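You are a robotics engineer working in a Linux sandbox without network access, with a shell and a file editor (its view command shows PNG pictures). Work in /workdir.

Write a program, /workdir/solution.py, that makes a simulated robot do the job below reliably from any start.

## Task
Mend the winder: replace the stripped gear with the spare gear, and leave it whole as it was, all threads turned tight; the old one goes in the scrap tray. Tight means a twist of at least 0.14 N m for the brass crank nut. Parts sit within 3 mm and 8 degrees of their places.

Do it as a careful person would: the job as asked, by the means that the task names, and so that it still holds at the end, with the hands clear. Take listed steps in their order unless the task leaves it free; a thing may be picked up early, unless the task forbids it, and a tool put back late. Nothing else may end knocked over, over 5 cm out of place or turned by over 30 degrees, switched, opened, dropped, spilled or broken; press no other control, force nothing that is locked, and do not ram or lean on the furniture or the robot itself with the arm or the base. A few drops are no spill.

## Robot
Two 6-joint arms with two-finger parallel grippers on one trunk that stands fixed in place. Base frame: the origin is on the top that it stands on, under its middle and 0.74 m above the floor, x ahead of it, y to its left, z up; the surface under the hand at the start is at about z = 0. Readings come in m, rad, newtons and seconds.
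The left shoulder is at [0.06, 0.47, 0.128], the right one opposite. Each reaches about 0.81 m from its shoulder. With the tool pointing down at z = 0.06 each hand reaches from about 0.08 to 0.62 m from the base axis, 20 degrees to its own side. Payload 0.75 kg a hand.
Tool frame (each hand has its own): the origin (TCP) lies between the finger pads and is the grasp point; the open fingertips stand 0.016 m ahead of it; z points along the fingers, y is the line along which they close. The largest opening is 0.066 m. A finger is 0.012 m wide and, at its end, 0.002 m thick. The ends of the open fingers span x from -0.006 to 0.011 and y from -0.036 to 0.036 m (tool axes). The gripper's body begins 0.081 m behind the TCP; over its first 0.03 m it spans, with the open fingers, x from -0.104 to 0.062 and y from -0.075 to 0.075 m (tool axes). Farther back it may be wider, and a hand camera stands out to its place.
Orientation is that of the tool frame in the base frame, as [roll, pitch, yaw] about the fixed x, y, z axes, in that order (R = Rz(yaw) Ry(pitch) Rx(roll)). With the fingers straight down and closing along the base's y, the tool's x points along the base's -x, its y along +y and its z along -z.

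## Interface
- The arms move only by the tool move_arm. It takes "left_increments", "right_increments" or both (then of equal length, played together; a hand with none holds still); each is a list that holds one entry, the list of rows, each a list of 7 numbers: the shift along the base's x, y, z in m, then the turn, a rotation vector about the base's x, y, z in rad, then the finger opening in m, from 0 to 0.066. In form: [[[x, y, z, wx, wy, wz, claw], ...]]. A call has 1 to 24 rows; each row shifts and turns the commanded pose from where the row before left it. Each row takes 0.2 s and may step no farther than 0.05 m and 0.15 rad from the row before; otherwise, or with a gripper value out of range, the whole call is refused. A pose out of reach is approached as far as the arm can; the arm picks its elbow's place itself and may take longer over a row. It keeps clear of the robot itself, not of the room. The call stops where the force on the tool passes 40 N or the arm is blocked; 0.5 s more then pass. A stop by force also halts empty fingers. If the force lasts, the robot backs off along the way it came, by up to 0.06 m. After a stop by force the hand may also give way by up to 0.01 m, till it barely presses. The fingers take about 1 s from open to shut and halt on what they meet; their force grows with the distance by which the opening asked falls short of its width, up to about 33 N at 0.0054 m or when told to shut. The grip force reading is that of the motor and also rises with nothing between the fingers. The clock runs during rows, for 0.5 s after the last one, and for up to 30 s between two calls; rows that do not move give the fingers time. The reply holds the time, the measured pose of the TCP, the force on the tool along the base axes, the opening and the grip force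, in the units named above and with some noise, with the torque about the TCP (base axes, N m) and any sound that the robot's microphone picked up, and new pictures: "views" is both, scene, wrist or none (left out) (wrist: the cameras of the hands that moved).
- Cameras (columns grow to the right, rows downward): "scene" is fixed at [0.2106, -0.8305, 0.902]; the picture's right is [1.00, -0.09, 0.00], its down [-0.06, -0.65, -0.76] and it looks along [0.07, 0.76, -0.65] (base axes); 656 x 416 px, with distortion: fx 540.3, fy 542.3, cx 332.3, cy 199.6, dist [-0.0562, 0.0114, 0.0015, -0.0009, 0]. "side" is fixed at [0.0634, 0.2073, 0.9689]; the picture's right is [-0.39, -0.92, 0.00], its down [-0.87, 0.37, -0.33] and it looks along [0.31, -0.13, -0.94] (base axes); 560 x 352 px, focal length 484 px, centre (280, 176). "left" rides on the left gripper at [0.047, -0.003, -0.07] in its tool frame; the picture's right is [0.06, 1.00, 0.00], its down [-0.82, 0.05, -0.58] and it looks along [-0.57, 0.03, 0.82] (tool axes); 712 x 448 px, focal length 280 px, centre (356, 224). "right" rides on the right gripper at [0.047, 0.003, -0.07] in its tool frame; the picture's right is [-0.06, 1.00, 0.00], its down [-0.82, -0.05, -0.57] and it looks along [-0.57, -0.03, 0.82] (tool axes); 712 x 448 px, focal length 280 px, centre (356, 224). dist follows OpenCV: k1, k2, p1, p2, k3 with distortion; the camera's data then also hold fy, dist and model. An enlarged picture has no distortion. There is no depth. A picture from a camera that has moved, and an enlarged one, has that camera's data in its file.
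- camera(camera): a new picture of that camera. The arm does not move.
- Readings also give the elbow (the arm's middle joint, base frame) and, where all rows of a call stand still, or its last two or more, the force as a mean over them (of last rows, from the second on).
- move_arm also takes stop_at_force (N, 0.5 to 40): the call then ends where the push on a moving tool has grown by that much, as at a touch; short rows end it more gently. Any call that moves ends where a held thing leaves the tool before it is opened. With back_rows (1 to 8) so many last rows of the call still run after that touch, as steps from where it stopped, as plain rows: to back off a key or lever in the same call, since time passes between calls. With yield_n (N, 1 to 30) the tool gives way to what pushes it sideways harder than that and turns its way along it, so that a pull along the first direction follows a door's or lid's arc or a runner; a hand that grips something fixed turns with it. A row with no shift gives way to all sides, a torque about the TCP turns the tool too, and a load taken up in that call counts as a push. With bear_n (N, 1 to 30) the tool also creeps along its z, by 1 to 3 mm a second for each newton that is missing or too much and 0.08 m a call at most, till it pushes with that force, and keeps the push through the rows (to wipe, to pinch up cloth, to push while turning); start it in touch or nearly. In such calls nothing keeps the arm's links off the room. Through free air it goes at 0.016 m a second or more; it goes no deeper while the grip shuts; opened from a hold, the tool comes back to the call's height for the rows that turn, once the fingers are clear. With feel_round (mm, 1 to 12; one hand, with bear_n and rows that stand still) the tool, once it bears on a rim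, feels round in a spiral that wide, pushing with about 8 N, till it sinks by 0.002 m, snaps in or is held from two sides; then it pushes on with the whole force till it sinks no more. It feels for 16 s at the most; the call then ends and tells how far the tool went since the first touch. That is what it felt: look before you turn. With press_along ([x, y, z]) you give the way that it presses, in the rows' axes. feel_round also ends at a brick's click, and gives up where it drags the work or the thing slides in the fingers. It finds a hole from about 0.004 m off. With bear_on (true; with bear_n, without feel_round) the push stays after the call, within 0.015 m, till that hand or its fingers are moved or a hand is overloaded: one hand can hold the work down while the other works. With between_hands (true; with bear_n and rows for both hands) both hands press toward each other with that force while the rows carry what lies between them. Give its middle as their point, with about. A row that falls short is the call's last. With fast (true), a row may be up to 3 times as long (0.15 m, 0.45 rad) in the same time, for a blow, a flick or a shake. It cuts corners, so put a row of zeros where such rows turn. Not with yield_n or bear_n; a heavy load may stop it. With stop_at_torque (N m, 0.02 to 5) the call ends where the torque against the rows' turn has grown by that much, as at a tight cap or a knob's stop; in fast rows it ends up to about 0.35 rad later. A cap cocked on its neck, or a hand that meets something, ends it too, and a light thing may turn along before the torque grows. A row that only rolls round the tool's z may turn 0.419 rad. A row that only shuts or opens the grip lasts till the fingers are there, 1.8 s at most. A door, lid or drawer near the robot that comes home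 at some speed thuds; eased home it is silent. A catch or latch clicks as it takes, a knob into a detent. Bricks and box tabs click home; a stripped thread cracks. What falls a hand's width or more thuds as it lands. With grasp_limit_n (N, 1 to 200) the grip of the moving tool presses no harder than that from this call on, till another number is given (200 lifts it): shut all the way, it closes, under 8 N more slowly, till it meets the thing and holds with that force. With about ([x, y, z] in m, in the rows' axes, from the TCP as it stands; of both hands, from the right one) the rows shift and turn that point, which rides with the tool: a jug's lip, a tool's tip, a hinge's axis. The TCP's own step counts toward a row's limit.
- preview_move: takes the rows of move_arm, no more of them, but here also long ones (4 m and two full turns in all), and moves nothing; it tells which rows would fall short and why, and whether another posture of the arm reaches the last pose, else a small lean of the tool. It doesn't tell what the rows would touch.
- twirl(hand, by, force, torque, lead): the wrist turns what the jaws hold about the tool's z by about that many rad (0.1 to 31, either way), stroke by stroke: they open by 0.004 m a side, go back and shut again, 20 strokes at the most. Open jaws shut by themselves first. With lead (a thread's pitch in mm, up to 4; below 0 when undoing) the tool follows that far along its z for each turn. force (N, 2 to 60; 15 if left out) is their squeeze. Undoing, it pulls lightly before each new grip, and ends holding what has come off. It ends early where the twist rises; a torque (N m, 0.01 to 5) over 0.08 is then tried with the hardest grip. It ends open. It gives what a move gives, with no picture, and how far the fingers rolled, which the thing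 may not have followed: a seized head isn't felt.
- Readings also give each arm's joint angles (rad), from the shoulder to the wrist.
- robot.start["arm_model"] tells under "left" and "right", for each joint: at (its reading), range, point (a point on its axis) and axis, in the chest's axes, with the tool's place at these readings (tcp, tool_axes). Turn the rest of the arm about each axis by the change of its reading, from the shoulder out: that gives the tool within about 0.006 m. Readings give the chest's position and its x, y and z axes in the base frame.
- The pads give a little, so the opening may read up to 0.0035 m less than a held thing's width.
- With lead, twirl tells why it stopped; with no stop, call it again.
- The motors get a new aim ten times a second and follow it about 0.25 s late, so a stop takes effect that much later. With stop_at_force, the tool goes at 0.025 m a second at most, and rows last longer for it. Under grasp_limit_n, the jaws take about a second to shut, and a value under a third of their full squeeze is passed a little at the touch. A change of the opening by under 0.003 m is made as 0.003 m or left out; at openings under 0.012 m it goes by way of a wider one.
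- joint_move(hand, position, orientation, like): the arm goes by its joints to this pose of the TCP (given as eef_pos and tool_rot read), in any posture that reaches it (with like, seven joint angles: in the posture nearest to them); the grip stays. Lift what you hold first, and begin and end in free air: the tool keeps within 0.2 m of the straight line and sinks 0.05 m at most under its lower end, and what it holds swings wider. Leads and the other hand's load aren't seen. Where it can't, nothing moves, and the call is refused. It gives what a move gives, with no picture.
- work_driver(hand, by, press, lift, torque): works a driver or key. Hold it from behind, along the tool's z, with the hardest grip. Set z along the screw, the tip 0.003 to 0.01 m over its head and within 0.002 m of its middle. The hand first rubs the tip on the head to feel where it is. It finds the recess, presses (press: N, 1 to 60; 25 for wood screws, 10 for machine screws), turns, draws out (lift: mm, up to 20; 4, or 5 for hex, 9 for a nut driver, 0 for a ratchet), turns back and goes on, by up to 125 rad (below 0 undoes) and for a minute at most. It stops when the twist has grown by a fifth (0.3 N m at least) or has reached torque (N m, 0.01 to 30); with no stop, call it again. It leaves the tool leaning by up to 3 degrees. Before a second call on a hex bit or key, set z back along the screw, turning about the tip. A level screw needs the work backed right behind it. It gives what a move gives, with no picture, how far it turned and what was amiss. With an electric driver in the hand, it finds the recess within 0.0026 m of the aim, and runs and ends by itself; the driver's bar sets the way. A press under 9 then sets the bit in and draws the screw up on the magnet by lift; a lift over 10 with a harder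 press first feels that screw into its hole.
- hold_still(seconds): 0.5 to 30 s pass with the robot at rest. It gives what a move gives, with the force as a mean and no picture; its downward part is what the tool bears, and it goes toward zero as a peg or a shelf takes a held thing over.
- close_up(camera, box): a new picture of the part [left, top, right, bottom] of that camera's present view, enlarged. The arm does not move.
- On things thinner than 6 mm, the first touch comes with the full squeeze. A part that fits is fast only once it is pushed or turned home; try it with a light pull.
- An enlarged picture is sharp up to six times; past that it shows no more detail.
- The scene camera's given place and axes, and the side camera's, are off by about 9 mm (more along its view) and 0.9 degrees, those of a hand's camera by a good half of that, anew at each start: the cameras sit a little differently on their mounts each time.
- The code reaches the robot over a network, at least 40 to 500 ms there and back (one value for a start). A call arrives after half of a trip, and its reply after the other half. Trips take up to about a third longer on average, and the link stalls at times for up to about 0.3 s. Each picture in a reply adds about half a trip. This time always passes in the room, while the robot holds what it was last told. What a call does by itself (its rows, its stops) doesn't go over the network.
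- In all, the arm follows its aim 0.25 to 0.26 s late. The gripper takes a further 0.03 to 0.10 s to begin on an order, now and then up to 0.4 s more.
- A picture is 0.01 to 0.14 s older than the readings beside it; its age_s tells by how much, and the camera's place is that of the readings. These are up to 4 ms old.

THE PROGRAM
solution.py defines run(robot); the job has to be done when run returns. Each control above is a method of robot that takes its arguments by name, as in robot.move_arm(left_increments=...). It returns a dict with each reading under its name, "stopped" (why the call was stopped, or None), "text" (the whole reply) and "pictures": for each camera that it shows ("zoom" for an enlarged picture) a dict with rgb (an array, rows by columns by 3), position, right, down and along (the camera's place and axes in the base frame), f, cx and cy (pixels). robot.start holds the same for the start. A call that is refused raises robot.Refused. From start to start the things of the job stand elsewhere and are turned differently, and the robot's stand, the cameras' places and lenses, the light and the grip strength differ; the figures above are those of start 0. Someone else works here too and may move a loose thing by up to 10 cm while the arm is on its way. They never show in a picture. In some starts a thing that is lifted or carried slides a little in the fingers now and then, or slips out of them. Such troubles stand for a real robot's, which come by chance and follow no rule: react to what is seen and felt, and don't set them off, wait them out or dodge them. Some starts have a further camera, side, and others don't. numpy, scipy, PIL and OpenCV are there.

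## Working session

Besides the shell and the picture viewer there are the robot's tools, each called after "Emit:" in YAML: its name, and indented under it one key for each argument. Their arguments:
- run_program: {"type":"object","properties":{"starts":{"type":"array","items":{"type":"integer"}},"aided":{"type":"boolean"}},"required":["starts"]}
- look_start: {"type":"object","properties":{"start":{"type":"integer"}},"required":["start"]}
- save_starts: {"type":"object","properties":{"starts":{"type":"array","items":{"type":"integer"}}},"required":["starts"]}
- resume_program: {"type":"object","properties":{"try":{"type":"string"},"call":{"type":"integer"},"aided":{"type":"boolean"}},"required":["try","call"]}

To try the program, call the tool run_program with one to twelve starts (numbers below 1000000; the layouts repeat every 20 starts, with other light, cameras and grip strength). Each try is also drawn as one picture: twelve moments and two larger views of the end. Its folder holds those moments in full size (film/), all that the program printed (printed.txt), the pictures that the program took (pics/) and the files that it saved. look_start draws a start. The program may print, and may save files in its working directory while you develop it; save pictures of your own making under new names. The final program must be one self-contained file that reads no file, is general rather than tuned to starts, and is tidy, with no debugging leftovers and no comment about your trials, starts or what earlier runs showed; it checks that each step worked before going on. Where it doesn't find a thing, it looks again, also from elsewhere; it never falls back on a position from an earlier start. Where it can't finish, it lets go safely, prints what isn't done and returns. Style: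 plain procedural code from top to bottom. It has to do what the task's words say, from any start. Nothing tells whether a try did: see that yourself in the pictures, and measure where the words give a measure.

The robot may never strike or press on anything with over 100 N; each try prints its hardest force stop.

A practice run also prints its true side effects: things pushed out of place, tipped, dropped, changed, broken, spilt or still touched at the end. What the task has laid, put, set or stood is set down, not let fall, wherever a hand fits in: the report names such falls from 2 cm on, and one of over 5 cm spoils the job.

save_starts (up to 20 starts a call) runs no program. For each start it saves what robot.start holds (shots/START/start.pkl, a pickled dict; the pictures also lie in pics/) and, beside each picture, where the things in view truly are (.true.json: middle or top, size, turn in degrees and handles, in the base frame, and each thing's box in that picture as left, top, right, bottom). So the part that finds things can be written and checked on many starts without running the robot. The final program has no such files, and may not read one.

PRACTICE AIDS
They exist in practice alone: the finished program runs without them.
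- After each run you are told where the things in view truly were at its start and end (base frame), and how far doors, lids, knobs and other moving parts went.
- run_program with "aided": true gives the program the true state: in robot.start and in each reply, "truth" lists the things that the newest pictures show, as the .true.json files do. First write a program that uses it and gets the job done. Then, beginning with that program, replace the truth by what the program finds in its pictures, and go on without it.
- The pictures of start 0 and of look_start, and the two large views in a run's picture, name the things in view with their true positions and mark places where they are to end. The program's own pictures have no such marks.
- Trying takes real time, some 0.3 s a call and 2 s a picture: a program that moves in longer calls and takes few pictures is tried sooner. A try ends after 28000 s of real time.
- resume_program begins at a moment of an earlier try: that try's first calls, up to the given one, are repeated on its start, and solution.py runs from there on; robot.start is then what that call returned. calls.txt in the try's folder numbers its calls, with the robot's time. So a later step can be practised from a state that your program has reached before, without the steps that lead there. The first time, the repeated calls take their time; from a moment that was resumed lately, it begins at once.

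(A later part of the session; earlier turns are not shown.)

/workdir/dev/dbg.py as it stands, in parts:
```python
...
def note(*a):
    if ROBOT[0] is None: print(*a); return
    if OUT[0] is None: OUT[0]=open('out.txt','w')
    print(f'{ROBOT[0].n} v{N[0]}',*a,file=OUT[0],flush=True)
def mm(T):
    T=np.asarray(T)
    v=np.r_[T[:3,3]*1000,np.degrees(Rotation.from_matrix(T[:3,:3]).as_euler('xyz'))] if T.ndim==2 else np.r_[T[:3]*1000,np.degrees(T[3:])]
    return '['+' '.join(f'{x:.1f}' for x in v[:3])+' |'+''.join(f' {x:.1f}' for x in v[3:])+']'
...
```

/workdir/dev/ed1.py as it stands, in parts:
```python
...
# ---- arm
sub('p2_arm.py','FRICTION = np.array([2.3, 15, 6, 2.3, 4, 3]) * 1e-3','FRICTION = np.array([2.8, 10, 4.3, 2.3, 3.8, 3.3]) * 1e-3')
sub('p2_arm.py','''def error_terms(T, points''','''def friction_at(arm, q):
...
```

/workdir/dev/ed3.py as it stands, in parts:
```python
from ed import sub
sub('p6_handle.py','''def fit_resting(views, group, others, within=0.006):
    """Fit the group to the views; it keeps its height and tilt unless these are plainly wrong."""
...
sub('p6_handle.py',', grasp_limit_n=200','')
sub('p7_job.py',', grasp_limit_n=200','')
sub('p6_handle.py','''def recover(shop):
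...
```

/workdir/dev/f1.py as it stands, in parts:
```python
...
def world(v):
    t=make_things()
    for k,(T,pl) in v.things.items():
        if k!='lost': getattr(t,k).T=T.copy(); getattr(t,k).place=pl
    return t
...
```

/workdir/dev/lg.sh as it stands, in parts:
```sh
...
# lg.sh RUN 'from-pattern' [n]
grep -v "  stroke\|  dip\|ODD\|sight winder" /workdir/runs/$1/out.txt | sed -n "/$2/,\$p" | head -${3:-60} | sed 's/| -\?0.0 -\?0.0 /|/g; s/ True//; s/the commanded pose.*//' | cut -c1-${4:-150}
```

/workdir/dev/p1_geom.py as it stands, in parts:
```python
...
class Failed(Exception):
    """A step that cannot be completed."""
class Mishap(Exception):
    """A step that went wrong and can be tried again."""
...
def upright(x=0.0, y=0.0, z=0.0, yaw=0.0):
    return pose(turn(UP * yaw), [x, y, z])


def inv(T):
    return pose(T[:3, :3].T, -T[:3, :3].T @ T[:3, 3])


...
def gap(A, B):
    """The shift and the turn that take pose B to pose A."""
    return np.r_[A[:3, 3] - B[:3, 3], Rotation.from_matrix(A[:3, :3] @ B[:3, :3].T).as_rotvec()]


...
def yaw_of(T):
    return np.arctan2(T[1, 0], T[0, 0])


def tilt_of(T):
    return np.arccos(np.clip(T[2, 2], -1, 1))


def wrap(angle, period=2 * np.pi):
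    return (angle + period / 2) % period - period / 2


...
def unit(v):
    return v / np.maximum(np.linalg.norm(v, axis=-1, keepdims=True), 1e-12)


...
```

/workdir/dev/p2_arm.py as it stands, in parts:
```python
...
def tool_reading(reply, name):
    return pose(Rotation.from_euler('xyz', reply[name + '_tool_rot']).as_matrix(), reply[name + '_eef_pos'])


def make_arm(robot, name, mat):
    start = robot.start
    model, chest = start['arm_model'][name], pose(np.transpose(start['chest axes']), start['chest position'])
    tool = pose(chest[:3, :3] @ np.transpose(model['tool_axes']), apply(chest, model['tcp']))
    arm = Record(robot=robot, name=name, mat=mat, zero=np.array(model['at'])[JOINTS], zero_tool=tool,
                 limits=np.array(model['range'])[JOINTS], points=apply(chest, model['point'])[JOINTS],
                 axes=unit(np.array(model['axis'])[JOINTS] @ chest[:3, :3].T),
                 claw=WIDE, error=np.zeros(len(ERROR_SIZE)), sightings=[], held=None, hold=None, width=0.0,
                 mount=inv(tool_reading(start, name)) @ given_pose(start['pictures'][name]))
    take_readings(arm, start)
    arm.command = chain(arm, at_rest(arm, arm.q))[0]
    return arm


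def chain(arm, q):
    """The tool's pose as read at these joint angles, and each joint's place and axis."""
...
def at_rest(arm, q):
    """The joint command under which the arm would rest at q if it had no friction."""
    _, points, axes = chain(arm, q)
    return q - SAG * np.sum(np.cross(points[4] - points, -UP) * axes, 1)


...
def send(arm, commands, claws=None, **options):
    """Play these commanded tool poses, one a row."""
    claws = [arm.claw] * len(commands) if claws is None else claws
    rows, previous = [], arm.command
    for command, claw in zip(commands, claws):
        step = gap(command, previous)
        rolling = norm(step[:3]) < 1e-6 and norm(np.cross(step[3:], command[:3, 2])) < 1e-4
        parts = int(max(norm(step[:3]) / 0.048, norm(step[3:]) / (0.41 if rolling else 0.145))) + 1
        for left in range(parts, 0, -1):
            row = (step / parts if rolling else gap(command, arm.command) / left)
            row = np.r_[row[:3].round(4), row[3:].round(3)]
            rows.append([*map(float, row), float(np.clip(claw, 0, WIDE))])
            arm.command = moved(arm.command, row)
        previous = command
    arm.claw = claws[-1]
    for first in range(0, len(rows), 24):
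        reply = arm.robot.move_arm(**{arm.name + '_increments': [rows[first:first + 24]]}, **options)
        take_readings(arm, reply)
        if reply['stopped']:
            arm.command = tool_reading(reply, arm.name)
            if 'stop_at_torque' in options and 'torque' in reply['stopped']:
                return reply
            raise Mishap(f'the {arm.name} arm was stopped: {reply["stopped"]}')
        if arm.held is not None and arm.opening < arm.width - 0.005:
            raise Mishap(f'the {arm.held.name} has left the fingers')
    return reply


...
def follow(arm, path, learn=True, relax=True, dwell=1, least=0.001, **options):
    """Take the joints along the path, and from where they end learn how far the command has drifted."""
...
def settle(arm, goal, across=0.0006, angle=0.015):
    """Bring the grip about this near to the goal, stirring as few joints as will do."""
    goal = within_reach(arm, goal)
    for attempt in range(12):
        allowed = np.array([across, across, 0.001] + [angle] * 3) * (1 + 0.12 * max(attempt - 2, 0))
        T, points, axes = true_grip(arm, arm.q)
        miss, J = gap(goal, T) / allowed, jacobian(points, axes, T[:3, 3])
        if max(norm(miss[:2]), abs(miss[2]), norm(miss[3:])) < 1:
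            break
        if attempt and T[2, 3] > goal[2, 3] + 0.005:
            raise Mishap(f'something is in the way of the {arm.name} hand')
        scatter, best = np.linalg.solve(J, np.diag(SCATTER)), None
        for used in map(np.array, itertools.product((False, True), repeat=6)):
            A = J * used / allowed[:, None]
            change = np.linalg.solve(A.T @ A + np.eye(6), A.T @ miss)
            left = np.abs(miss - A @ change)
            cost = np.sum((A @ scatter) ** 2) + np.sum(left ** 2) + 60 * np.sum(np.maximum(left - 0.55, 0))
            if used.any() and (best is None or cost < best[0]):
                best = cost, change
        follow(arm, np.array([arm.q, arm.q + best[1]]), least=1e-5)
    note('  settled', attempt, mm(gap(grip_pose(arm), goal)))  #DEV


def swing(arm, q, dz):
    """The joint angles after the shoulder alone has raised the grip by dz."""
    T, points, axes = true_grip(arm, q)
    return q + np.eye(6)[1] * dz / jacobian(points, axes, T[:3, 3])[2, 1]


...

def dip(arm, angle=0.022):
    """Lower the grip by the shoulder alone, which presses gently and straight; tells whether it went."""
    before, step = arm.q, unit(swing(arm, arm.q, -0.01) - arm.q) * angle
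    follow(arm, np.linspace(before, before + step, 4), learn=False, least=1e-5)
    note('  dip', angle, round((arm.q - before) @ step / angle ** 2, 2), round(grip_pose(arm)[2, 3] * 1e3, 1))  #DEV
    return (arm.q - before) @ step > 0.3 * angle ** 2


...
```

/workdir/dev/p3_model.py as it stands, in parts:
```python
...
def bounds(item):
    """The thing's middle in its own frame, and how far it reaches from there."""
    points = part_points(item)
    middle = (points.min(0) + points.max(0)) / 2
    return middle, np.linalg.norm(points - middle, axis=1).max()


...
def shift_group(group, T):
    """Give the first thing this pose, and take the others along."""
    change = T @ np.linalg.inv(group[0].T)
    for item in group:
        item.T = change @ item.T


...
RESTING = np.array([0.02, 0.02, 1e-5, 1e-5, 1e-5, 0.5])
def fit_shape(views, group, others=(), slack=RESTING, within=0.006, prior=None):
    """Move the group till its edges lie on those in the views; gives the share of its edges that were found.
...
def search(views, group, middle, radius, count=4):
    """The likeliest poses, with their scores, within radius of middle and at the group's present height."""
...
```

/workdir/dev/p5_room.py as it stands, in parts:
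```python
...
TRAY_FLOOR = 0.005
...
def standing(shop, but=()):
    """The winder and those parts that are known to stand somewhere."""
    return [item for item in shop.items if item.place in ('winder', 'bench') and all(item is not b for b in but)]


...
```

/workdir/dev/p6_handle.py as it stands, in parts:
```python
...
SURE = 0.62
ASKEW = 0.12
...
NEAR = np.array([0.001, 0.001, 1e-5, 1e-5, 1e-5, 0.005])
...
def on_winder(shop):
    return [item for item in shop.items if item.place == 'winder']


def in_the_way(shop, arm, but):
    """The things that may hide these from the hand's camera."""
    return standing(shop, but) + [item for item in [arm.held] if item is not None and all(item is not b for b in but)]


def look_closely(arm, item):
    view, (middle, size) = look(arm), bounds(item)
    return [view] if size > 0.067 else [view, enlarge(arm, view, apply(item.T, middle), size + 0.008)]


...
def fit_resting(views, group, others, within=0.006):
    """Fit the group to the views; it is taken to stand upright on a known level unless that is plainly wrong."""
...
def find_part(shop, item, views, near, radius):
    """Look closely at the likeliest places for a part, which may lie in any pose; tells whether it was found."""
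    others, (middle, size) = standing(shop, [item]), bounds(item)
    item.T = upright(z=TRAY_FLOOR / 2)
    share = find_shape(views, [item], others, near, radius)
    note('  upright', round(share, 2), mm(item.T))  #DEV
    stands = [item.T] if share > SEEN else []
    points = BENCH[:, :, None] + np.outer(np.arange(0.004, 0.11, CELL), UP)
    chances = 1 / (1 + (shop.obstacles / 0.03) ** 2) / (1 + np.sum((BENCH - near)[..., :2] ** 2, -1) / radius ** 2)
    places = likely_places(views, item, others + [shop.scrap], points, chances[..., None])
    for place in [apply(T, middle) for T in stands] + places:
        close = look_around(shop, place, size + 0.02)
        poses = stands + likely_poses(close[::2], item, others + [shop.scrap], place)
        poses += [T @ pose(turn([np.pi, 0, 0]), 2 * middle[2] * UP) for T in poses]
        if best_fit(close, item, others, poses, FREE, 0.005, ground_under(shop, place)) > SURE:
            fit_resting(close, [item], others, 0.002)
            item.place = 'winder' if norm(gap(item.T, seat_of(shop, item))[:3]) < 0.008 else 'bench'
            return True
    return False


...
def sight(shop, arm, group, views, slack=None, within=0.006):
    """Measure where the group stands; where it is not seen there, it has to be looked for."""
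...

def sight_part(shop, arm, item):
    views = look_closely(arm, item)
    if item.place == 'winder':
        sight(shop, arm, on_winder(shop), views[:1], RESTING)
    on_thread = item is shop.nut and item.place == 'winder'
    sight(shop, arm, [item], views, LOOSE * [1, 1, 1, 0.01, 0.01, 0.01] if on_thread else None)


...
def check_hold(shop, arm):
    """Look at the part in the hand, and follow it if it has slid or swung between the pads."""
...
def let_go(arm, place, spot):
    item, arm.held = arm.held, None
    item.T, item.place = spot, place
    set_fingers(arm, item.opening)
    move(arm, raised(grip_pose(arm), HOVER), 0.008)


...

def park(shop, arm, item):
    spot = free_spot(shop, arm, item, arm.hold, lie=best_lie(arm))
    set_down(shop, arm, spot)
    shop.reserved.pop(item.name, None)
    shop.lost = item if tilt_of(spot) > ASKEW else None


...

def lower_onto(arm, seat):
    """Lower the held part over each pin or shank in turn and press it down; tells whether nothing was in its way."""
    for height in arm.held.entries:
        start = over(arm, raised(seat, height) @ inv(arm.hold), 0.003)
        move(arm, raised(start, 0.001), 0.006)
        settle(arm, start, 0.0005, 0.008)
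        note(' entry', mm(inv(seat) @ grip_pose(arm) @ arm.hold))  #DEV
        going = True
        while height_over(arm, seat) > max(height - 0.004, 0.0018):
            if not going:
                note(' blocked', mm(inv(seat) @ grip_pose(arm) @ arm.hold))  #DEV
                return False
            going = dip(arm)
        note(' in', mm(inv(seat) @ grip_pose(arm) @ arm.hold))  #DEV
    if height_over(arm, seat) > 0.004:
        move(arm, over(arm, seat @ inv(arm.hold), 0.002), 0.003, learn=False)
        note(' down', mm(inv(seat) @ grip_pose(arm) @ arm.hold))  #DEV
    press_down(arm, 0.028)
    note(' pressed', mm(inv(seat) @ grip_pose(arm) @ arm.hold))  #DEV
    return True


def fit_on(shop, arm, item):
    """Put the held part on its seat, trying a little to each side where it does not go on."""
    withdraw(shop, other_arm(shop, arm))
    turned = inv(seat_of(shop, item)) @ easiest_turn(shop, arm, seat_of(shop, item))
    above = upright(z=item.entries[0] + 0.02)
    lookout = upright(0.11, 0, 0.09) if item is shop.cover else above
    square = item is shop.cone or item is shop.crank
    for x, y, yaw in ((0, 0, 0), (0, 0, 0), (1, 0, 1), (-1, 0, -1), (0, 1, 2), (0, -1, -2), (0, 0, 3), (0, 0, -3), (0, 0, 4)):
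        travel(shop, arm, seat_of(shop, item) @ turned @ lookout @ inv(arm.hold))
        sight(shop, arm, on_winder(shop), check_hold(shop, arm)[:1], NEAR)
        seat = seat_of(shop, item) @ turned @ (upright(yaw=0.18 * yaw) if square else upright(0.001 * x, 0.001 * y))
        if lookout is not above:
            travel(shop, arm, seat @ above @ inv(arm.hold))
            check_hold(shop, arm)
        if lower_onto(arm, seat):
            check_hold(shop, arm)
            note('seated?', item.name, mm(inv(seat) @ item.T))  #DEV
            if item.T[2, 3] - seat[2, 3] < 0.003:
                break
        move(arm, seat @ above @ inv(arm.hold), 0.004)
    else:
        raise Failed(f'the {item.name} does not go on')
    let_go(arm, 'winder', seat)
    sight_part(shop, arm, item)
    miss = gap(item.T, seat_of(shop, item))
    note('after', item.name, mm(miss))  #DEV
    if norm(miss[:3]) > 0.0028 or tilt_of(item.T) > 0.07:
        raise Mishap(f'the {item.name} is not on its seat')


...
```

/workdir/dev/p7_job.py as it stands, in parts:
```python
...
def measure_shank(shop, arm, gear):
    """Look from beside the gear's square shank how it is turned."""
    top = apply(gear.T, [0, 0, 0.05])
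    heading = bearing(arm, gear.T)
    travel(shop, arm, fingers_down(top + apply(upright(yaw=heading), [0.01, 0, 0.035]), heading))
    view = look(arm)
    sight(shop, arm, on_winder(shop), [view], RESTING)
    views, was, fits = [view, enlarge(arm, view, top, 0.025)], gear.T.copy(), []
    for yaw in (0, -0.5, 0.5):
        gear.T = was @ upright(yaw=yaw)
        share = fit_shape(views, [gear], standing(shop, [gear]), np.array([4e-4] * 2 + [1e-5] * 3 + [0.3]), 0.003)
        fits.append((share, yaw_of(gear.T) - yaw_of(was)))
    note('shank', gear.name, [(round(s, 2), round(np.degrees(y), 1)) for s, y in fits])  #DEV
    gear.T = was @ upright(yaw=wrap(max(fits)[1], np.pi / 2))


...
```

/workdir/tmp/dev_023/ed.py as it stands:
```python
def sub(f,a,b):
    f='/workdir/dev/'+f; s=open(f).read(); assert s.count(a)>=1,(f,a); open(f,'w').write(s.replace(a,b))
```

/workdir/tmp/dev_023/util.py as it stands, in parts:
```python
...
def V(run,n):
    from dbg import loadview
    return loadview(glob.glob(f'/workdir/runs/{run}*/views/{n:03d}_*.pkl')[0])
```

```bash
cd /workdir/dev; for r in 20 22 24 32; do echo == $r; grep -B3 -A2 -h " blocked" ../runs/030_start$r/out.txt | grep "entry\|blocked\| in \|==" | sed 's/| -\?0.0 -\?0.0 /|/g' | cut -c1-90 | head -14; done; grep -B8 -A8 "MISHAP the winder" ../runs/030_start20/out.txt | cut -c1-150;  grep -B12 -A4 "MISHAP the nut has swung" ../runs/030_start32/out.txt | grep -v "stroke" | cut -c1-170
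```

```text
== 20
326 v73  entry [0.6 -0.6 19.9 | -0.4 -0.2 0.1]
328 v73  blocked [0.1 0.1 12.2 | 0.2 0.1 0.1]
379 v83  entry [0.7 0.3 21.6 | -0.0 -0.3 0.0]
381 v83  blocked [0.4 0.4 16.5 | -0.1 0.0 0.0]
399 v85  entry [-0.3 0.5 20.7 | 0.3 -0.1 0.4]
400 v85  blocked [-0.6 0.6 18.1 | 0.3 0.2 0.4]
420 v87  entry [0.3 0.3 20.5 | 0.2 -0.2 0.1]
422 v87  blocked [2.5 0.4 18.2 | 0.1 -0.1 -0.1]
== 22
406 v104  entry [0.2 0.9 16.8 | 0.6 -0.0 -0.0]
408 v104  blocked [-0.1 0.6 13.1 | 0.4 0.4 -0.0]
418 v106  entry [0.2 -0.2 17.2 | 0.2 -0.3 -0.1]
420 v106  blocked [0.5 0.3 13.0 | -0.1 -0.1 0.0]
429 v108  entry [0.8 0.5 16.8 | 0.3 -0.5 -0.1]
431 v108  blocked [0.7 0.2 11.8 | -0.2 0.0 0.1]
438 v110  entry [0.0 0.7 16.7 | 0.3 -0.1 0.0]
440 v110  blocked [0.2 0.5 13.3 | -0.1 0.1 0.0]
== 24
457 v113  entry [0.4 0.2 5.9 | -0.0 -0.1 0.1]
458 v113  blocked [0.3 0.1 2.8 | 0.0 0.2 0.1]
== 32
461 v115  entry [0.7 0.4 6.3 | 0.2 -0.4 -0.0]
462 v115  blocked [0.1 -0.0 3.6 |-0.2]
439 v89  down [2.2 0.5 1.5 | 0.1 -0.1 0.0]
440 v89   dip 0.028 0.38 38.7
441 v89   dip 0.028 0.17 38.7
441 v89  pressed [1.8 0.2 -0.4 | -0.1 0.9 -0.1]
442 v90   fits [(np.float64(0.8), 0.95, '[357.0 110.8 16.1 | 0.3 0.2 -68.2]')]
442 v90 check_hold cover 0.82 0.95 True [-0.2 -0.3 -0.2 | 0.7 -0.5 0.0]
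442 v90 seated? cover [2.1 0.7 -0.0 | 0.3 0.2 -0.0]
445 v91 sight winder 0.45 True [357.1 110.4 0.0 | -0.0 0.0 -68.1] d [1.1 -1.2 0.0 | -0.0 -0.0 0.0]
445 v91 MISHAP the winder is not where it was
453 v94 look_for winder 0 [355.9 111.6 0.0 | -0.0 0.0 -68.1]
453 v94 grasp cover [0.7 1.5 23.0 | 180.0 0.0 -90.0] [358.6 110.4 39.1 | -180.0 -0.0 -158.1]
456 v95 sight winder 0.6 True [357.3 109.7 0.0 | -0.0 -0.0 -68.0] d [0.0 0.1 0.0 | -0.0 0.0 0.0]
456 v95   free cover 0.95 [357.0 110.7 16.3 | 0.1 0.1 -68.1]
456 v95 sight cover 0.95 True [356.9 110.6 16.1 | 0.0 -0.0 -68.1] d [0.0 -0.0 -0.0 | 0.0 -0.0 -0.1]
459 v95   settled 1 [-0.2 0.2 -0.3 | -0.0 0.2 -0.2]
460 v95 width cover 11.0
461 v96   free cover 0.91 [356.5 112.0 16.5 | 0.0 0.2 -68.1]
466 v117 check_hold nut 0.89 0.9 True [0.9 0.0 -1.0 | 0.0 1.6 0.0]
466 v117 sight winder 0.89 True [317.8 96.9 0.0 | -0.0 0.0 -97.4] d [-0.0 -0.0 0.0 | -0.0 -0.0 -0.0]
474 v117   settled 7 [0.1 -0.4 1.2 | -0.2 -0.0 -0.0]
474 v117  entry [0.6 0.3 7.5 | 0.2 -0.5 -0.0]
475 v117   dip 0.022 0.56 83.5
476 v117   dip 0.022 0.37 82.8
477 v117   dip 0.022 0.45 81.6
477 v117  in [3.6 0.6 1.7 | -0.7 0.3 -0.1]
478 v117   dip 0.028 0.19 81.2
478 v117  pressed [4.2 0.6 1.3 | -0.9 0.5 -0.1]
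480 v119   fits [(np.float64(0.8), 0.95, '[311.6 45.1 77.9 | -1.0 16.1 -97.7]'), (np.float64(0.8), 0.95, '[311.8 46.6 79.8 | -0.9 17.5 -97.7]'), (np.float64(0.79), 0.94, 
480 v119 check_hold nut 0.45 0.95 True [2.3 -0.1 -0.0 | 0.1 15.6 -0.0]
480 v119 MISHAP the nut has swung in the fingers
486 v121   fits [(np.float64(0.79), 0.94, '[306.1 402.1 26.6 | -0.0 1.0 -89.8]')]
486 v121 check_hold nut 0.93 0.94 False [1.3 -0.0 -1.4 | -0.0 1.0 0.0]
487 v121 set_down nut [305.0 400.0 5.0 | 0.0 0.0 -90.0] 3.0
488 v121   dip 0.022 0.72 8.7
```

```bash
cd /workdir/dev; sed -n '/^305 /,/^455 /p' ../runs/030_start20/out.txt | grep -v "fits\|  free" | sed 's/| -\?0.0 -\?0.0 /|/g; s/ True//' | cut -c1-110 | head -130
```

```text
305 v69 sight spare gear 0.95 [124.2 -65.8 -0.0 |60.1] d [-0.0 -0.2 -0.0 |-0.1]
313 v69   settled 6 [0.3 -0.6 -0.3 | -0.1 -0.6 0.0]
314 v69 width spare gear 40.7
316 v71 in fingers spare gear 0.88 [1.5 0.1 0.0 |0.0]
316 v71 hold spare gear [0.0 -0.1 2.2 | -179.7 -0.2 89.8]
317 v71 lifted spare gear [0.1 0.7 17.9 | 0.2 -0.0 0.1] 40.7
322 v73 check_hold spare gear 0.82 0.82 [0.1 0.0 -0.5 | -0.0 -1.0 -0.0]
322 v73 sight winder 0.86 [355.8 111.6 0.0 |-68.0] d [-0.0 0.2 0.0 |0.1]
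326 v73   settled 3 [0.4 0.1 0.8 | -0.1 -0.1 0.1]
326 v73  entry [0.6 -0.6 19.9 | -0.4 -0.2 0.1]
327 v73   dip 0.022 0.67 31.3
328 v73   dip 0.022 0.08 30.4
328 v73  blocked [0.1 0.1 12.2 | 0.2 0.1 0.1]
334 v75 check_hold spare gear 0.81 0.82 [-0.1 0.1 -0.3 | 0.0 -1.2 0.0]
334 v75 sight winder 0.86 [355.7 111.7 0.0 |-68.0] d [-0.1 0.2 0.0 |-0.0]
339 v75   settled 4 [0.5 -0.1 -0.2 | -0.1 0.1 0.1]
339 v75  entry [0.6 -0.9 18.8 | -0.4 0.0 0.1]
340 v75   dip 0.022 0.62 30.8
341 v75   dip 0.022 0.02 30.0
341 v75  in [0.0 -0.7 11.7 | 0.0 0.2 0.2]
342 v75  down [-0.2 -1.0 0.9 | -0.3 0.1 0.1]
343 v75   dip 0.028 0.2 17.1
343 v75  pressed [-0.2 -1.1 -1.2 | -0.0 0.1 0.1]
345 v77 check_hold spare gear 0.87 0.91 [0.5 0.1 -1.0 | 0.2 -0.5 0.0]
345 v77 seated? spare gear [-0.3 -1.0 -1.3 | 0.0 0.1 0.1]
349 v79 sight winder 0.89 [355.7 111.5 0.0 |-68.1] d [-0.0 -0.2 0.0 |-0.0]
349 v79 sight spare gear 0.93 [352.8 118.4 16.0 |21.9] d [-0.1 -0.1 -0.0 |-0.0]
349 v79 after spare gear [-0.1 -0.1 -0.0 |90.0]
349 v79 == fit the cover sim 598 wall 1017
349 v79 grasp cover [0.7 1.5 23.0 | 180.0 0.0 -90.0] [348.9 426.6 28.0 | 180.0 0.0 90.0]
353 v80 sight cover 0.8 [349.6 428.5 5.0 |179.8] d [-0.1 0.4 0.0 |-0.2]
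358 v80   settled 3 [0.2 0.1 0.8 | -0.1 -0.2 0.2]
359 v80 width cover 11.0
360 v81 in fingers cover 0.67 [0.8 0.0 -0.0 |0.1]
360 v81 hold cover [1.6 1.3 23.8 | 179.9 0.1 -90.0]
361 v81 lifted cover [-0.8 0.8 19.3 | 0.0 0.3 -0.1] 11.0
365 v82 check_hold cover 0.64 0.88 [0.0 0.6 -0.6 | -0.4 0.3 -0.0]
365 v82 sight winder 0.93 [355.9 111.6 0.0 |-68.1] d [0.2 0.1 0.0 |-0.1]
369 v83 check_hold cover 0.89 0.89 [-0.1 0.2 -0.1 |-0.1]
371 v83   settled 1 [-0.3 0.2 -0.1 | -0.2 0.1 -0.0]
371 v83  entry [0.2 -0.1 38.0 | -0.0 -0.5 -0.0]
372 v83   dip 0.022 0.9 68.3
372 v83  in [-0.9 -1.1 29.0 | -0.3 0.6 -0.0]
379 v83   settled 6 [0.2 -0.0 0.6 | -0.0 0.1 0.0]
379 v83  entry [0.7 0.3 21.6 | -0.0 -0.3 0.0]
380 v83   dip 0.022 0.4 56.5
381 v83   dip 0.022 0.07 55.8
381 v83  blocked [0.4 0.4 16.5 | -0.1 0.0 0.0]
385 v84 check_hold cover 0.53 0.9 [-0.0 -0.4 -0.1 | 1.1 0.0 -0.1]
385 v84 sight winder 0.93 [355.6 111.5 0.0 |-68.1] d [-0.2 -0.1 0.0 |0.0]
388 v85 check_hold cover 0.88 0.89 [-0.1 0.2 -0.1 | -0.2 0.1 -0.1]
389 v85   settled 0 [-0.2 0.0 0.9 | 0.2 0.3 -0.0]
389 v85  entry [0.2 -0.2 38.9 | -0.1 -0.1 -0.0]
390 v85   dip 0.022 0.9 68.9
390 v85  in [-0.7 -0.3 29.7 | -0.4 0.9 0.0]
399 v85   settled 8 [0.0 0.8 -0.4 | 0.3 -0.0 0.4]
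399 v85  entry [-0.3 0.5 20.7 | 0.3 -0.1 0.4]
400 v85   dip 0.022 0.26 57.4
400 v85  blocked [-0.6 0.6 18.1 | 0.3 0.2 0.4]
404 v86 check_hold cover 0.84 0.88 [-0.0 0.2 -0.0 | -0.3 0.1 -0.0]
404 v86 sight winder 0.95 [355.7 111.6 0.0 |-68.1] d [0.1 0.1 0.0 |-0.0]
408 v87 check_hold cover 0.63 0.88 [-0.1 0.4 -0.2 | -0.4 0.2 -0.1]
416 v87   settled 7 [-0.2 0.1 1.0 | 0.1 0.1 0.0]
416 v87  entry [0.3 -0.0 39.0 | 0.0 -0.2 0.0]
417 v87   dip 0.022 0.83 69.2
417 v87  in [-1.0 -0.5 30.2 | -0.3 0.7 0.1]
420 v87   settled 2 [-0.0 0.2 -0.5 | 0.2 -0.1 0.1]
420 v87  entry [0.3 0.3 20.5 | 0.2 -0.2 0.1]
421 v87   dip 0.022 0.31 57.3
422 v87   dip 0.022 0.22 57.3
422 v87  blocked [2.5 0.4 18.2 | 0.1 -0.1 -0.1]
426 v88 check_hold cover 0.87 0.81 [0.0 0.2 0.1 | -0.3 0.1 0.1]
426 v88 sight winder 0.93 [355.9 111.6 0.0 |-68.1] d [0.2 -0.0 0.0 |-0.0]
430 v89 check_hold cover 0.83 0.86 [-0.0 0.3 -0.0 | -0.4 0.0 0.0]
433 v89   settled 2 [-0.4 -0.3 0.2 |0.1]
433 v89  entry [0.6 -0.3 38.3 | 0.1 -0.4 0.1]
434 v89   dip 0.022 0.99 67.2
434 v89  in [-2.0 -1.0 28.2 | -0.3 1.1 0.1]
435 v89   settled 0 [-0.3 0.3 0.3 | 0.1 0.1 0.1]
435 v89  entry [0.1 -0.0 21.3 | 0.0 -0.3 0.1]
436 v89   dip 0.022 0.55 57.1
437 v89   dip 0.022 0.42 54.8
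438 v89   dip 0.022 0.89 47.2
438 v89  in [-0.5 -1.3 8.2 | -0.7 1.7 0.0]
439 v89  down [2.2 0.5 1.5 | 0.1 -0.1 0.0]
440 v89   dip 0.028 0.38 38.7
441 v89   dip 0.028 0.17 38.7
441 v89  pressed [1.8 0.2 -0.4 | -0.1 0.9 -0.1]
442 v90 check_hold cover 0.82 0.95 [-0.2 -0.3 -0.2 | 0.7 -0.5 0.0]
442 v90 seated? cover [2.1 0.7 -0.0 | 0.3 0.2 -0.0]
445 v91 sight winder 0.45 [357.1 110.4 0.0 |-68.1] d [1.1 -1.2 0.0 |0.0]
445 v91 MISHAP the winder is not where it was
453 v94 look_for winder 0 [355.9 111.6 0.0 |-68.1]
453 v94 grasp cover [0.7 1.5 23.0 | 180.0 0.0 -90.0] [358.6 110.4 39.1 | -180.0 -0.0 -158.1]
456 v95 sight winder 0.6 [357.3 109.7 0.0 |-68.0] d [0.0 0.1 0.0 |0.0]
456 v95 sight cover 0.95 [356.9 110.6 16.1 |-68.1] d [0.0 -0.0 -0.0 |-0.1]
459 v95   settled 1 [-0.2 0.2 -0.3 | -0.0 0.2 -0.2]
460 v95 width cover 11.0
461 v96 in fingers cover 0.87 [-0.4 1.2 0.0 |0.0]
461 v96 hold cover [1.3 1.8 23.0 | -179.8 -0.0 -90.2]
462 v96 lifted cover [0.0 -0.1 53.0 | 0.2 0.1 -0.1] 11.0
465 v97 check_hold cover 0.74 0.9 [0.1 0.2 -0.3 | -0.2 0.1 0.1]
465 v97 sight winder 0.81 [356.1 110.5 0.0 |-68.1] d [-1.2 0.7 0.0 |-0.1]
469 v98 check_hold cover 0.89 0.89 [-0.1 0.1 -0.2 | -0.0 0.1 -0.1]
475 v98   settled 5 [0.2 -0.2 -0.8 | -0.3 0.3 -0.0]
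475 v98  entry [0.7 0.1 37.2 | -0.3 -0.5 -0.0]
476 v98   dip 0.022 1.0 65.4
476 v98  in [-0.8 -0.3 26.7 | -0.6 0.7 0.0]
480 v98   settled 3 [-0.3 0.4 -0.9 | -0.0 0.1 0.0]
480 v98  entry [0.0 0.0 20.1 | 0.0 -0.4 0.0]
481 v98   dip 0.022 0.9 49.5
481 v98  in [-2.0 -0.4 10.8 | -0.3 0.8 0.0]
482 v98  down [0.4 0.5 1.8 | 0.1 -0.2 0.1]
483 v98   dip 0.028 0.09 38.9
483 v98  pressed [-0.1 0.7 0.1 | 0.1 -0.1 0.1]
484 v99 check_hold cover 0.93 0.94 [-0.1 0.2 -0.0 | -0.2 0.0 -0.1]
484 v99 seated? cover [0.1 0.8 0.2 | 0.1 -0.2 0.1]
487 v100 sight winder 0.71 [356.8 110.8 0.0 |-67.9] d [0.7 0.3 0.0 |0.2]
487 v100 sight cover 0.96 [356.9 110.8 16.1 |-67.9] d [0.1 -0.0 -0.0 |-0.0]
487 v100 after cover [0.1 -0.0 -0.0 |-0.0]
487 v100 == fit the cone sim 845 wall 1460
490 v101 sight winder 0.78 [356.4 110.2 0.0 |-68.0] d [-0.4 -0.6 -0.0 |-0.1]
491 v102 shank pinion [(0.86, np.float64(-0.5)), (0.33, np.float64(-13.6)), (0.41, np.float64(13.9))]
491 v102 grasp cone [1.3 -0.8 63.0 | 180.0 0.0 150.0] [217.4 68.9 63.0 | 180.0 0.0 119.8]
495 v104 sight cone 0.98 [216.5 70.3 0.0 |-30.2] d [-0.2 0.1 0.0 |0.0]
498 v104   settled 1 [0.2 -0.4 -0.0 | -0.1 0.4 0.1]
499 v104 width cone 29.9
501 v106 in fingers cone 0.66 [-0.0 0.4 -0.0 |0.0]
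501 v106 hold cone [1.7 0.2 63.1 | -179.8 0.4 150.1]
502 v106 lifted cone [-0.2 0.6 19.1 | 0.2 0.0 -0.2] 29.9
```

```bash
cd /workdir/dev; for r in 24 32 29; do echo == $r; sed -n '/== fit the nut/,/== tighten/p' ../runs/030_start$r/out.txt | grep -v "fits\|  free\|grasp\|width\|lifted" | sed 's/| -\?0.0 -\?0.0 /|/g; s/ True//' | cut -c1-110 | head -32 | tail -28; done
```

```text
== 24
442 v107 == fit the nut sim 830 wall 1442
446 v109 sight nut 0.96 [110.7 173.8 0.0 |-59.7] d [0.1 -0.5 0.0 |0.0]
448 v109   settled 0 [-0.4 0.4 0.6 | 0.2 0.1 -0.1]
451 v111 in fingers nut 0.91 [-0.7 0.1 0.0 |-0.0]
451 v111 hold nut [1.1 0.1 5.0 | -179.9 0.3 149.8]
456 v113 check_hold nut 0.93 0.91 [1.0 -0.1 -1.5 | -0.1 0.9 -0.0]
456 v113 sight winder 0.86 [378.6 88.3 0.0 |-104.3] d [0.0 -0.0 -0.0 |0.2]
457 v113   settled 0 [0.2 -0.1 -0.5 | 0.2 0.2 0.1]
457 v113  entry [0.4 0.2 5.9 | -0.0 -0.1 0.1]
458 v113   dip 0.022 0.22 84.3
458 v113  blocked [0.3 0.1 2.8 | 0.0 0.2 0.1]
462 v115 check_hold nut 0.94 0.9 [1.0 -0.1 -1.4 | -0.1 1.0 -0.0]
462 v115 sight winder 0.88 [378.5 88.3 0.0 |-104.1] d [-0.1 0.0 -0.0 |0.1]
470 v115   settled 7 [0.3 -0.6 -0.7 | 0.0 -0.2 -0.0]
470 v115  entry [0.9 0.2 5.7 | 0.4 -0.3 -0.0]
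471 v115   dip 0.022 0.34 82.7
471 v115  in [-0.6 0.2 1.2 | 0.2 0.3 -0.0]
472 v115   dip 0.028 0.2 80.9
472 v115  pressed [-0.8 0.4 -0.7 | 0.2 0.7 -0.0]
474 v117 check_hold nut 0.92 0.92 [0.7 -0.1 -1.0 | -0.1 0.3 -0.0]
474 v117 seated? nut [-0.8 0.3 -0.7 | 0.3 0.6 0.0]
478 v119 sight winder 0.93 [378.8 88.8 0.0 |-104.2] d [0.3 0.5 -0.0 |-0.1]
478 v119 sight nut 0.96 [366.5 40.7 76.9 |-74.2] d [-0.0 0.4 0.3 |0.0]
478 v119 after nut [-0.0 0.4 0.3 |30.0]
478 v119 == tighten the nut sim 890 wall 1559
== 32
449 v113 hold nut [2.0 0.1 3.3 | -179.9 -0.3 -179.9]
456 v115 check_hold nut 0.92 0.91 [0.8 0.0 -0.9 | 0.0 1.5 0.0]
456 v115 sight winder 0.89 [317.8 96.9 0.0 |-97.4] d [-0.1 -1.0 0.0 |0.0]
461 v115   settled 4 [0.1 -0.5 -0.1 | -0.1 0.0 -0.0]
461 v115  entry [0.7 0.4 6.3 | 0.2 -0.4 -0.0]
462 v115   dip 0.022 0.29 83.5
462 v115  blocked [0.1 -0.0 3.6 |-0.2]
466 v117 check_hold nut 0.89 0.9 [0.9 0.0 -1.0 | 0.0 1.6 0.0]
466 v117 sight winder 0.89 [317.8 96.9 0.0 |-97.4] d [-0.0 -0.0 0.0 |-0.0]
474 v117   settled 7 [0.1 -0.4 1.2 | -0.2 -0.0 -0.0]
474 v117  entry [0.6 0.3 7.5 | 0.2 -0.5 -0.0]
475 v117   dip 0.022 0.56 83.5
476 v117   dip 0.022 0.37 82.8
477 v117   dip 0.022 0.45 81.6
477 v117  in [3.6 0.6 1.7 | -0.7 0.3 -0.1]
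478 v117   dip 0.028 0.19 81.2
478 v117  pressed [4.2 0.6 1.3 | -0.9 0.5 -0.1]
480 v119 check_hold nut 0.45 0.95 [2.3 -0.1 -0.0 | 0.1 15.6 -0.0]
480 v119 MISHAP the nut has swung in the fingers
486 v121 check_hold nut 0.93 0.94 False [1.3 -0.0 -1.4 | -0.0 1.0 0.0]
487 v121 set_down nut [305.0 400.0 5.0 |-90.0] 3.0
488 v121   dip 0.022 0.72 8.7
489 v121   dip 0.022 0.21 8.5
489 v121  stands -0.8
491 v121 MISHAP the nut lay askew in the fingers
496 v123 sight nut 0.94 [308.2 400.4 5.0 |-90.3] d [3.2 0.9 0.0 |-0.0]
504 v123   settled 6 [-0.7 -0.2 -1.4 | 0.3 0.4 0.1]
507 v125 in fingers nut 0.86 [-0.1 -0.4 0.0 |-0.0]
== 29
435 v107 == fit the nut sim 822 wall 1375
440 v109 sight nut 0.97 [291.8 490.5 5.0 |120.1] d [0.6 0.2 0.0 |-0.0]
448 v109   settled 6 [-0.1 0.2 -0.2 | -0.5 0.1 -0.1]
451 v111 in fingers nut 0.84 [-0.4 0.5 0.0 |0.0]
451 v111 hold nut [1.7 -0.0 4.0 | 179.5 0.3 -30.1]
457 v113 check_hold nut 0.87 0.86 [1.4 0.1 -1.5 | 0.1 1.9 0.0]
457 v113 sight winder 0.88 [369.1 133.2 0.0 |-77.0] d [-0.1 0.1 0.0 |-0.1]
461 v113   settled 3 [0.1 -0.5 -0.4 | -0.2 0.3 -0.0]
461 v113  entry [-0.7 0.4 6.0 | 0.4 0.3 -0.0]
462 v113   dip 0.022 0.47 81.5
462 v113  in [-0.3 -0.0 0.9 | 0.3 -0.3 0.0]
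463 v113   dip 0.028 0.13 79.8
463 v113  pressed [-0.1 0.0 -0.8 | 0.4 -0.5 -0.0]
465 v115 check_hold nut 0.91 0.91 [1.3 -0.0 -1.6 | -0.1 0.9 0.0]
465 v115 seated? nut [0.1 0.3 -0.9 | 0.2 -0.5 -0.1]
469 v117 sight winder 0.91 [369.2 133.1 0.0 |-77.0] d [0.1 -0.1 -0.0 |0.0]
469 v117 sight nut 0.9 [380.4 84.9 77.1 |133.0] d [-0.1 0.5 0.5 |0.0]
469 v117 after nut [-0.1 0.5 0.5 |-150.0]
469 v117 == tighten the nut sim 882 wall 1476
```

```bash
cd /workdir/dev; mkdir -p ../tmp/dev_030; cp p[1-7]_*.py ../tmp/dev_030/; cat > /tmp/e.py <<'EOF'
from ed import sub
sub('p2_arm.py',"            arm.command = tool_reading(reply, arm.name)\n","            arm.command = chain(arm, at_rest(arm, arm.q))[0]\n")
sub('p2_arm.py',"        if attempt and T[2, 3] > goal[2, 3] + 0.005:","        if attempt > 1 and T[2, 3] > goal[2, 3] + 0.005:")
sub('p2_arm.py','''def dip(arm, angle=0.022):
    """Lower the grip by the shoulder alone, which presses gently and straight; tells whether it went."""
    before, step = arm.q, unit(swing(arm, arm.q, -0.01) - arm.q) * angle
    follow(arm, np.linspace(before, before + step, 4), learn=False, least=1e-5)
    note('  dip', angle, ''','''def dip(arm, angle=0.022, wiggle=0.0):
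    """Lower the grip by the shoulder alone, which presses gently and straight; tells whether it went."""
    before, step = arm.q, unit(swing(arm, arm.q, -0.01) - arm.q) * angle
    rolls = np.outer([0.5, 1, 0.8, 0.1, -0.6, -1, -0.7, 0] if wiggle else [], wiggle * np.eye(6)[5])
    follow(arm, before + np.vstack([np.linspace(0 * step, step, 4), step + rolls]), learn=False, least=1e-5)
    note('  dip', angle, wiggle, ''')
sub('p6_handle.py','''def sight_part(shop, arm, item):
    views = look_closely(arm, item)
    if item.place == 'winder':
        sight(shop, arm, on_winder(shop), views[:1], RESTING)
''','''def sight_winder(shop, arm, view, slack):
    """Measure where the winder stands, and then its cover and the rest each by itself, as the cover has play."""
    sight(shop, arm, on_winder(shop), [view], slack)
    if shop.cover.place == 'winder':
        for group in ([shop.cover], [item for item in on_winder(shop) if item is not shop.cover]):
            was = group[0].T.copy()  #DEV
            s = fit_shape([view], group, in_the_way(shop, arm, group), NEAR, 0.003); note('    apart', group[0].name, round(s, 2), mm(gap(group[0].T, was)), mm(inv(shop.base.T) @ shop.cover.T)); continue  #DEV
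            fit_shape([view], group, in_the_way(shop, arm, group), NEAR, 0.003)


def sight_part(shop, arm, item):
    views = look_closely(arm, item)
    if item.place == 'winder':
        sight_winder(shop, arm, views[0], RESTING)
''')
sub('p6_handle.py',"        sight(shop, arm, on_winder(shop), check_hold(shop, arm)[:1], NEAR)\n","        sight_winder(shop, arm, check_hold(shop, arm)[0], NEAR)\n")
sub('p7_job.py',"    sight(shop, arm, on_winder(shop), [view], RESTING)\n","    sight_winder(shop, arm, view, RESTING)\n")
sub('p7_job.py',"np.array([4e-4] * 2 + [1e-5] * 3 + [0.3]), 0.003)","np.array([0.001] * 2 + [1e-5] * 3 + [0.3]), 0.003)")
sub('p7_job.py',"    gear.T = was @ upright(yaw=wrap(max(fits)[1], np.pi / 2))\n","    share, yaw = max(fits)\n    gear.T = was @ upright(yaw=wrap(yaw, np.pi / 2)) if share > SURE else was\n")
sub('p6_handle.py','''def lower_onto(arm, seat):''','''def lower_onto(arm, seat, wiggle):''')
sub('p6_handle.py','''            going = dip(arm)
''','''            going = dip(arm) or dip(arm, wiggle=wiggle)
''')
sub('p6_handle.py','''    square = item is shop.cone or item is shop.crank
''','')
sub('p6_handle.py',"(upright(yaw=0.18 * yaw) if square else upright(0.001 * x, 0.001 * y))","upright(0.001 * x, 0.001 * y, 0, 0.25 * yaw * (item is shop.cone))")
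sub('p6_handle.py',"(0, 0, 3), (0, 0, -3), (0, 0, 4)):","(0, 0, 3)):")
sub('p6_handle.py',"        if lower_onto(arm, seat):","        if lower_onto(arm, seat, 0.015 if item is shop.cover else 0.12):")
sub('p6_handle.py','''        raise Failed(f'the {item.name} does not go on')
    let_go(arm, 'winder', seat)
''','''        park(shop, arm, item)
        raise Mishap(f'the {item.name} does not go on')
    let_go(arm, 'winder', upright(*item.T[:2, 3], seat[2, 3], yaw_of(item.T)))
''')
sub('p6_handle.py','''    others, (middle, size) = standing(shop, [item]), bounds(item)
    item.T = upright(z=TRAY_FLOOR / 2)
''','''    others, (middle, size), yaw = standing(shop, [item]), bounds(item), yaw_of(item.T)
    item.T = upright(0, 0, TRAY_FLOOR / 2, yaw)
''')
sub('p6_handle.py','''            fit_resting(close, [item], others, 0.002)
''','''            if item is shop.cone and tilt_of(item.T) < ASKEW:
                item.T = item.T @ upright(yaw=yaw - yaw_of(item.T))
            fit_resting(close, [item], others, 0.002)
''')
EOF
PYTHONPATH=. python3 /tmp/e.py; grep -n "yaw" ../runs/030_start33/out.txt | head -2; ./lg.sh 030_start22 '== fit the cone' 24 150; ./lg.sh 030_start33 '== fit the cone' 22 150
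```

```text
353 v83 == fit the cone sim 559 wall 928
357 v85 shank pinion [(0.83, np.float64(-0.6)), (0.29, np.float64(-26.3)), (0.26, np.float64(22.5))]
357 v85 grasp cone [1.3 -0.8 63.0 | 180.0 0.0 150.0] [246.8 142.9 63.0 | 180.0 0.0 120.0]
361 v87   free cone 0.14 [243.9 143.3 -1.6 | -0.7 -0.3 -30.1]
361 v87 sight cone 0.11 [243.5 142.9 0.0 |-30.1] d [-2.5 -1.3 0.0 |-0.0]
361 v87 MISHAP the cone is not where it was
369 v90 look_for cone 0 [246.1 144.2 0.0 |-30.0]
369 v90   upright 0.87 [232.8 48.6 2.5 |-0.0]
369 v90   place [230.  65.  29.] 0.2
369 v90   place [240. -30.  54.] 0.095
369 v90   place [450. 275.  84.] 0.056
378 v96   poses [(259, '[233.3 49.2 46.1 | -0.8 0.5 -77.9]'), (257, '[234.0 48.9 45.7 | 0.6 -1.5 -88.4]'), (257, '[232.8 49.3 46.9 | 1.0 1.0 -56.9]')]
378 v96   fits [(np.float64(0.93), 0.93, '[233.0 48.2 0.5 | 0.1 0.0 76.8]'), (np.float64(0.93), 0.93, '[233.0 48.2 0.5 | -0.1 0.1 -56.9]'), (np.float6
378 v96   free cone 0.93 [233.0 48.2 0.5 | 0.1 0.0 76.8]
382 v98 shank pinion [(0.77, np.float64(-1.4)), (0.21, np.float64(-32.4)), (0.19, np.float64(27.0))]
382 v98 grasp cone [-1.3 0.7 63.0 | 180.0 0.0 -30.0] [232.1 47.0 63.0 | -180.0 0.0 46.8]
386 v100   free cone 0.91 [233.0 48.4 0.3 | -0.1 -0.1 76.7]
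386 v100 sight cone 0.95 [233.0 48.3 0.0 |76.7] d [-0.1 0.2 -0.0 |-0.0]
391 v100   settled 3 [-0.4 -0.1 -0.4 | 0.1 0.1 -0.1]
392 v100 width cone 30.0
394 v102   free cone 0.8 [232.7 48.8 0.7 | -0.0 -0.1 76.7]
394 v102 in fingers cone 0.66 [-0.4 0.5 0.0 |0.0]
394 v102 hold cone [1.6 -0.1 62.7 | -180.0 -0.0 -30.1]
395 v102 lifted cone [0.2 1.9 18.9 | 0.3 0.1 0.0] 30.0
360 v83 == fit the cone sim 599 wall 1059
364 v85 shank pinion [(0.91, np.float64(0.1)), (0.46, np.float64(-12.4)), (0.55, np.float64(12.2))]
364 v85 grasp cone [1.3 -0.8 63.0 | 180.0 0.0 150.0] [368.0 172.8 63.0 | 180.0 0.0 150.1]
368 v87   free cone 0.18 [366.5 173.3 1.8 | -1.0 -0.8 0.2]
368 v87 sight cone 0.12 [366.7 172.7 0.0 |0.2] d [-0.1 -0.8 0.0 |0.1]
368 v87 MISHAP the cone is not where it was
376 v90 look_for cone 0 [366.7 173.6 0.0 |0.1]
376 v90   upright 0.89 [430.9 170.7 2.5 |-0.0]
376 v90   place [415. 175.  34.] 0.263
376 v90   place [500. 150.  64.] 0.149
376 v90   place [270.  15.  89.] 0.067
385 v96   poses [(270, '[430.3 170.9 48.6 | -0.5 0.9 170.4]'), (269, '[432.3 170.0 44.9 | 0.9 -0.2 -146.4]'), (267, '[430.0 170.9 46.8 | 0.1 1.6 -6.0]
385 v96   fits [(np.float64(0.94), 0.94, '[431.3 170.5 0.6 |0.8]'), (np.float64(0.94), 0.94, '[431.3 170.5 0.7 |58.8]'), (np.float64(0.94), 0.94, '[43
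385 v96   free cone 0.94 [431.3 170.5 0.7 |0.8]
389 v98 shank pinion [(0.92, np.float64(-0.3)), (0.45, np.float64(-13.5)), (0.54, np.float64(11.4))]
389 v98 grasp cone [-0.0 -1.5 63.0 | 180.0 0.0 90.0] [431.4 169.0 63.0 | -180.0 0.0 90.8]
393 v100   free cone 0.92 [431.2 170.7 0.1 | 0.1 0.1 0.8]
393 v100 sight cone 0.96 [431.2 170.7 0.0 |0.8] d [-0.2 0.2 -0.0 |0.0]
396 v100   settled 1 [-0.2 0.0 0.1 | 0.0 -0.1 0.1]
397 v100 width cone 29.9
399 v102   free cone 0.79 [430.5 170.7 0.6 | 0.1 0.2 0.8]
399 v102 in fingers cone 0.65 [-0.7 -0.1 0.0 |0.0]
```

```bash
cd /workdir/dev; cat > an29.py <<'EOF'
from f1 import *
import p6_handle,re
run=sys.argv[1]; p6_handle.note=lambda *a:None
ns=[int(re.search(r' v(\d+)',l).group(1)) for l in open(f'/workdir/runs/{run}/out.txt') if 'sight winder' in l]
base=cover=None; out=[]
for n in ns:
    v=V(run,n)
    if 'Z' in glob.glob(f'/workdir/runs/{run}/views/{n:03d}_*')[0][-5:]: v=V(run,n-1)
    shop=world(v); shop.items=[shop.base, shop.large, shop.pinion, shop.old, shop.spare, shop.cover, shop.cone, shop.crank, shop.nut]
    arm=Record(held=([x for x in shop.items if x.place=='hand']+[None])[0]); old=shop.base.T.copy()
    if base is not None: shift_group([x for x in on_winder(shop) if x is not shop.cover],base)
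    if cover is not None and shop.cover.place=='winder': shop.cover.T=cover
    t0=time.time(); sight_winder(shop,arm,v,RESTING if arm.held is None else NEAR); base=shop.base.T.copy(); cover=shop.cover.T.copy() if shop.cover.place=='winder' else None
    print(n,(old[:2,3]*1e3).round(1),(base[:2,3]*1e3).round(1),np.degrees(yaw_of(base)).round(1),'' if cover is None else ((inv(base)@cover)[:2,3]*1e3).round(1),round(time.time()-t0,1))
EOF
python3 an29.py 030_start25 | tail -19 | head -13;  python3 an29.py 030_start32 | sed -n '17,32p'
```

```text
84 [188.7  91.4] [188.7  91.3] -99.9  0.1
88 [188.7  91.3] [188.9  92.4] -100.0  0.2
91 [188.9  92.4] [189.   92.8] -99.9  0.1
93 [189.   92.8] [188.6  92.5] -99.9  0.1
95 [188.6  92.5] [188.9  92.6] -99.9  0.1
98 [188.9  92.6] [188.9  92.2] -99.9 [-1.  -0.7] 0.5
99 [188.5  94.1] [188.8  91.7] -100.0 [-1.1 -0.9] 0.4
106 [188.7  92. ] [188.7  91.7] -99.9 [-1.3 -0.8] 0.4
110 [188.8  93.6] [188.9  92.8] -99.9 [-0.2 -0.7] 0.6
111 [188.8  92.9] [188.9  91.6] -100.0 [-1. -1.] 0.4
118 [188.2  93.6] [188.9  91.3] -99.9 [-1.  -0.9] 0.3
120 [188.3  93.5] [188.8  91.3] -99.9 [-1.  -0.9] 0.4
122 [188.3  93.5] [188.9  91.3] -99.9 [-1. -1.] 0.3
85 [317.4  98.6] [317.6  98.8] -97.6 [1.2 0. ] 0.5
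86 [317.7  97.8] [317.9  98.3] -97.5 [ 1.1 -0.1] 0.3
93 [317.9  97.8] [317.7  98.6] -97.5 [ 1.2 -0.2] 0.3
97 [317.6  97.7] [317.5  97.6] -97.5 [ 0.7 -0.2] 0.5
98 [317.5  97.5] [318.  98.] -97.6 [ 0.3 -0.5] 0.5
105 [317.9  97.9] [317.9  97.3] -97.6 [ 0.2 -0.3] 0.4
109 [317.9  97.3] [317.8  97.8] -97.5 [ 0.  -0.3] 0.5
115 [317.8  97.9] [317.8  96.8] -97.5 [-0.  -0.3] 0.5
117 [317.8  96.9] [317.7  96.9] -97.5 [-0.  -0.3] 0.5
127 [317.8  96.9] [317.8  96.8] -97.5 [-0.  -0.3] 0.5
131 [317.8  96.8] [318.   98.2] -97.4 [ 0.6 -0.5] 0.5
133 [317.9  98. ] [317.9  97.9] -97.6 [-0.1 -0.5] 0.6
135 [318.   97.9] [318.   97.9] -97.6 [-0.2 -0.2] 0.7
137 [318.1  98. ] [318.   97.9] -97.6 [-0.1 -0.2] 0.6
139 [318.1  97.9] [318.   97.8] -97.6 [-0.2 -0.2] 0.6
141 [318.1  97.9] [318.1  97.8] -97.5 [-0.2 -0.1] 0.6
```

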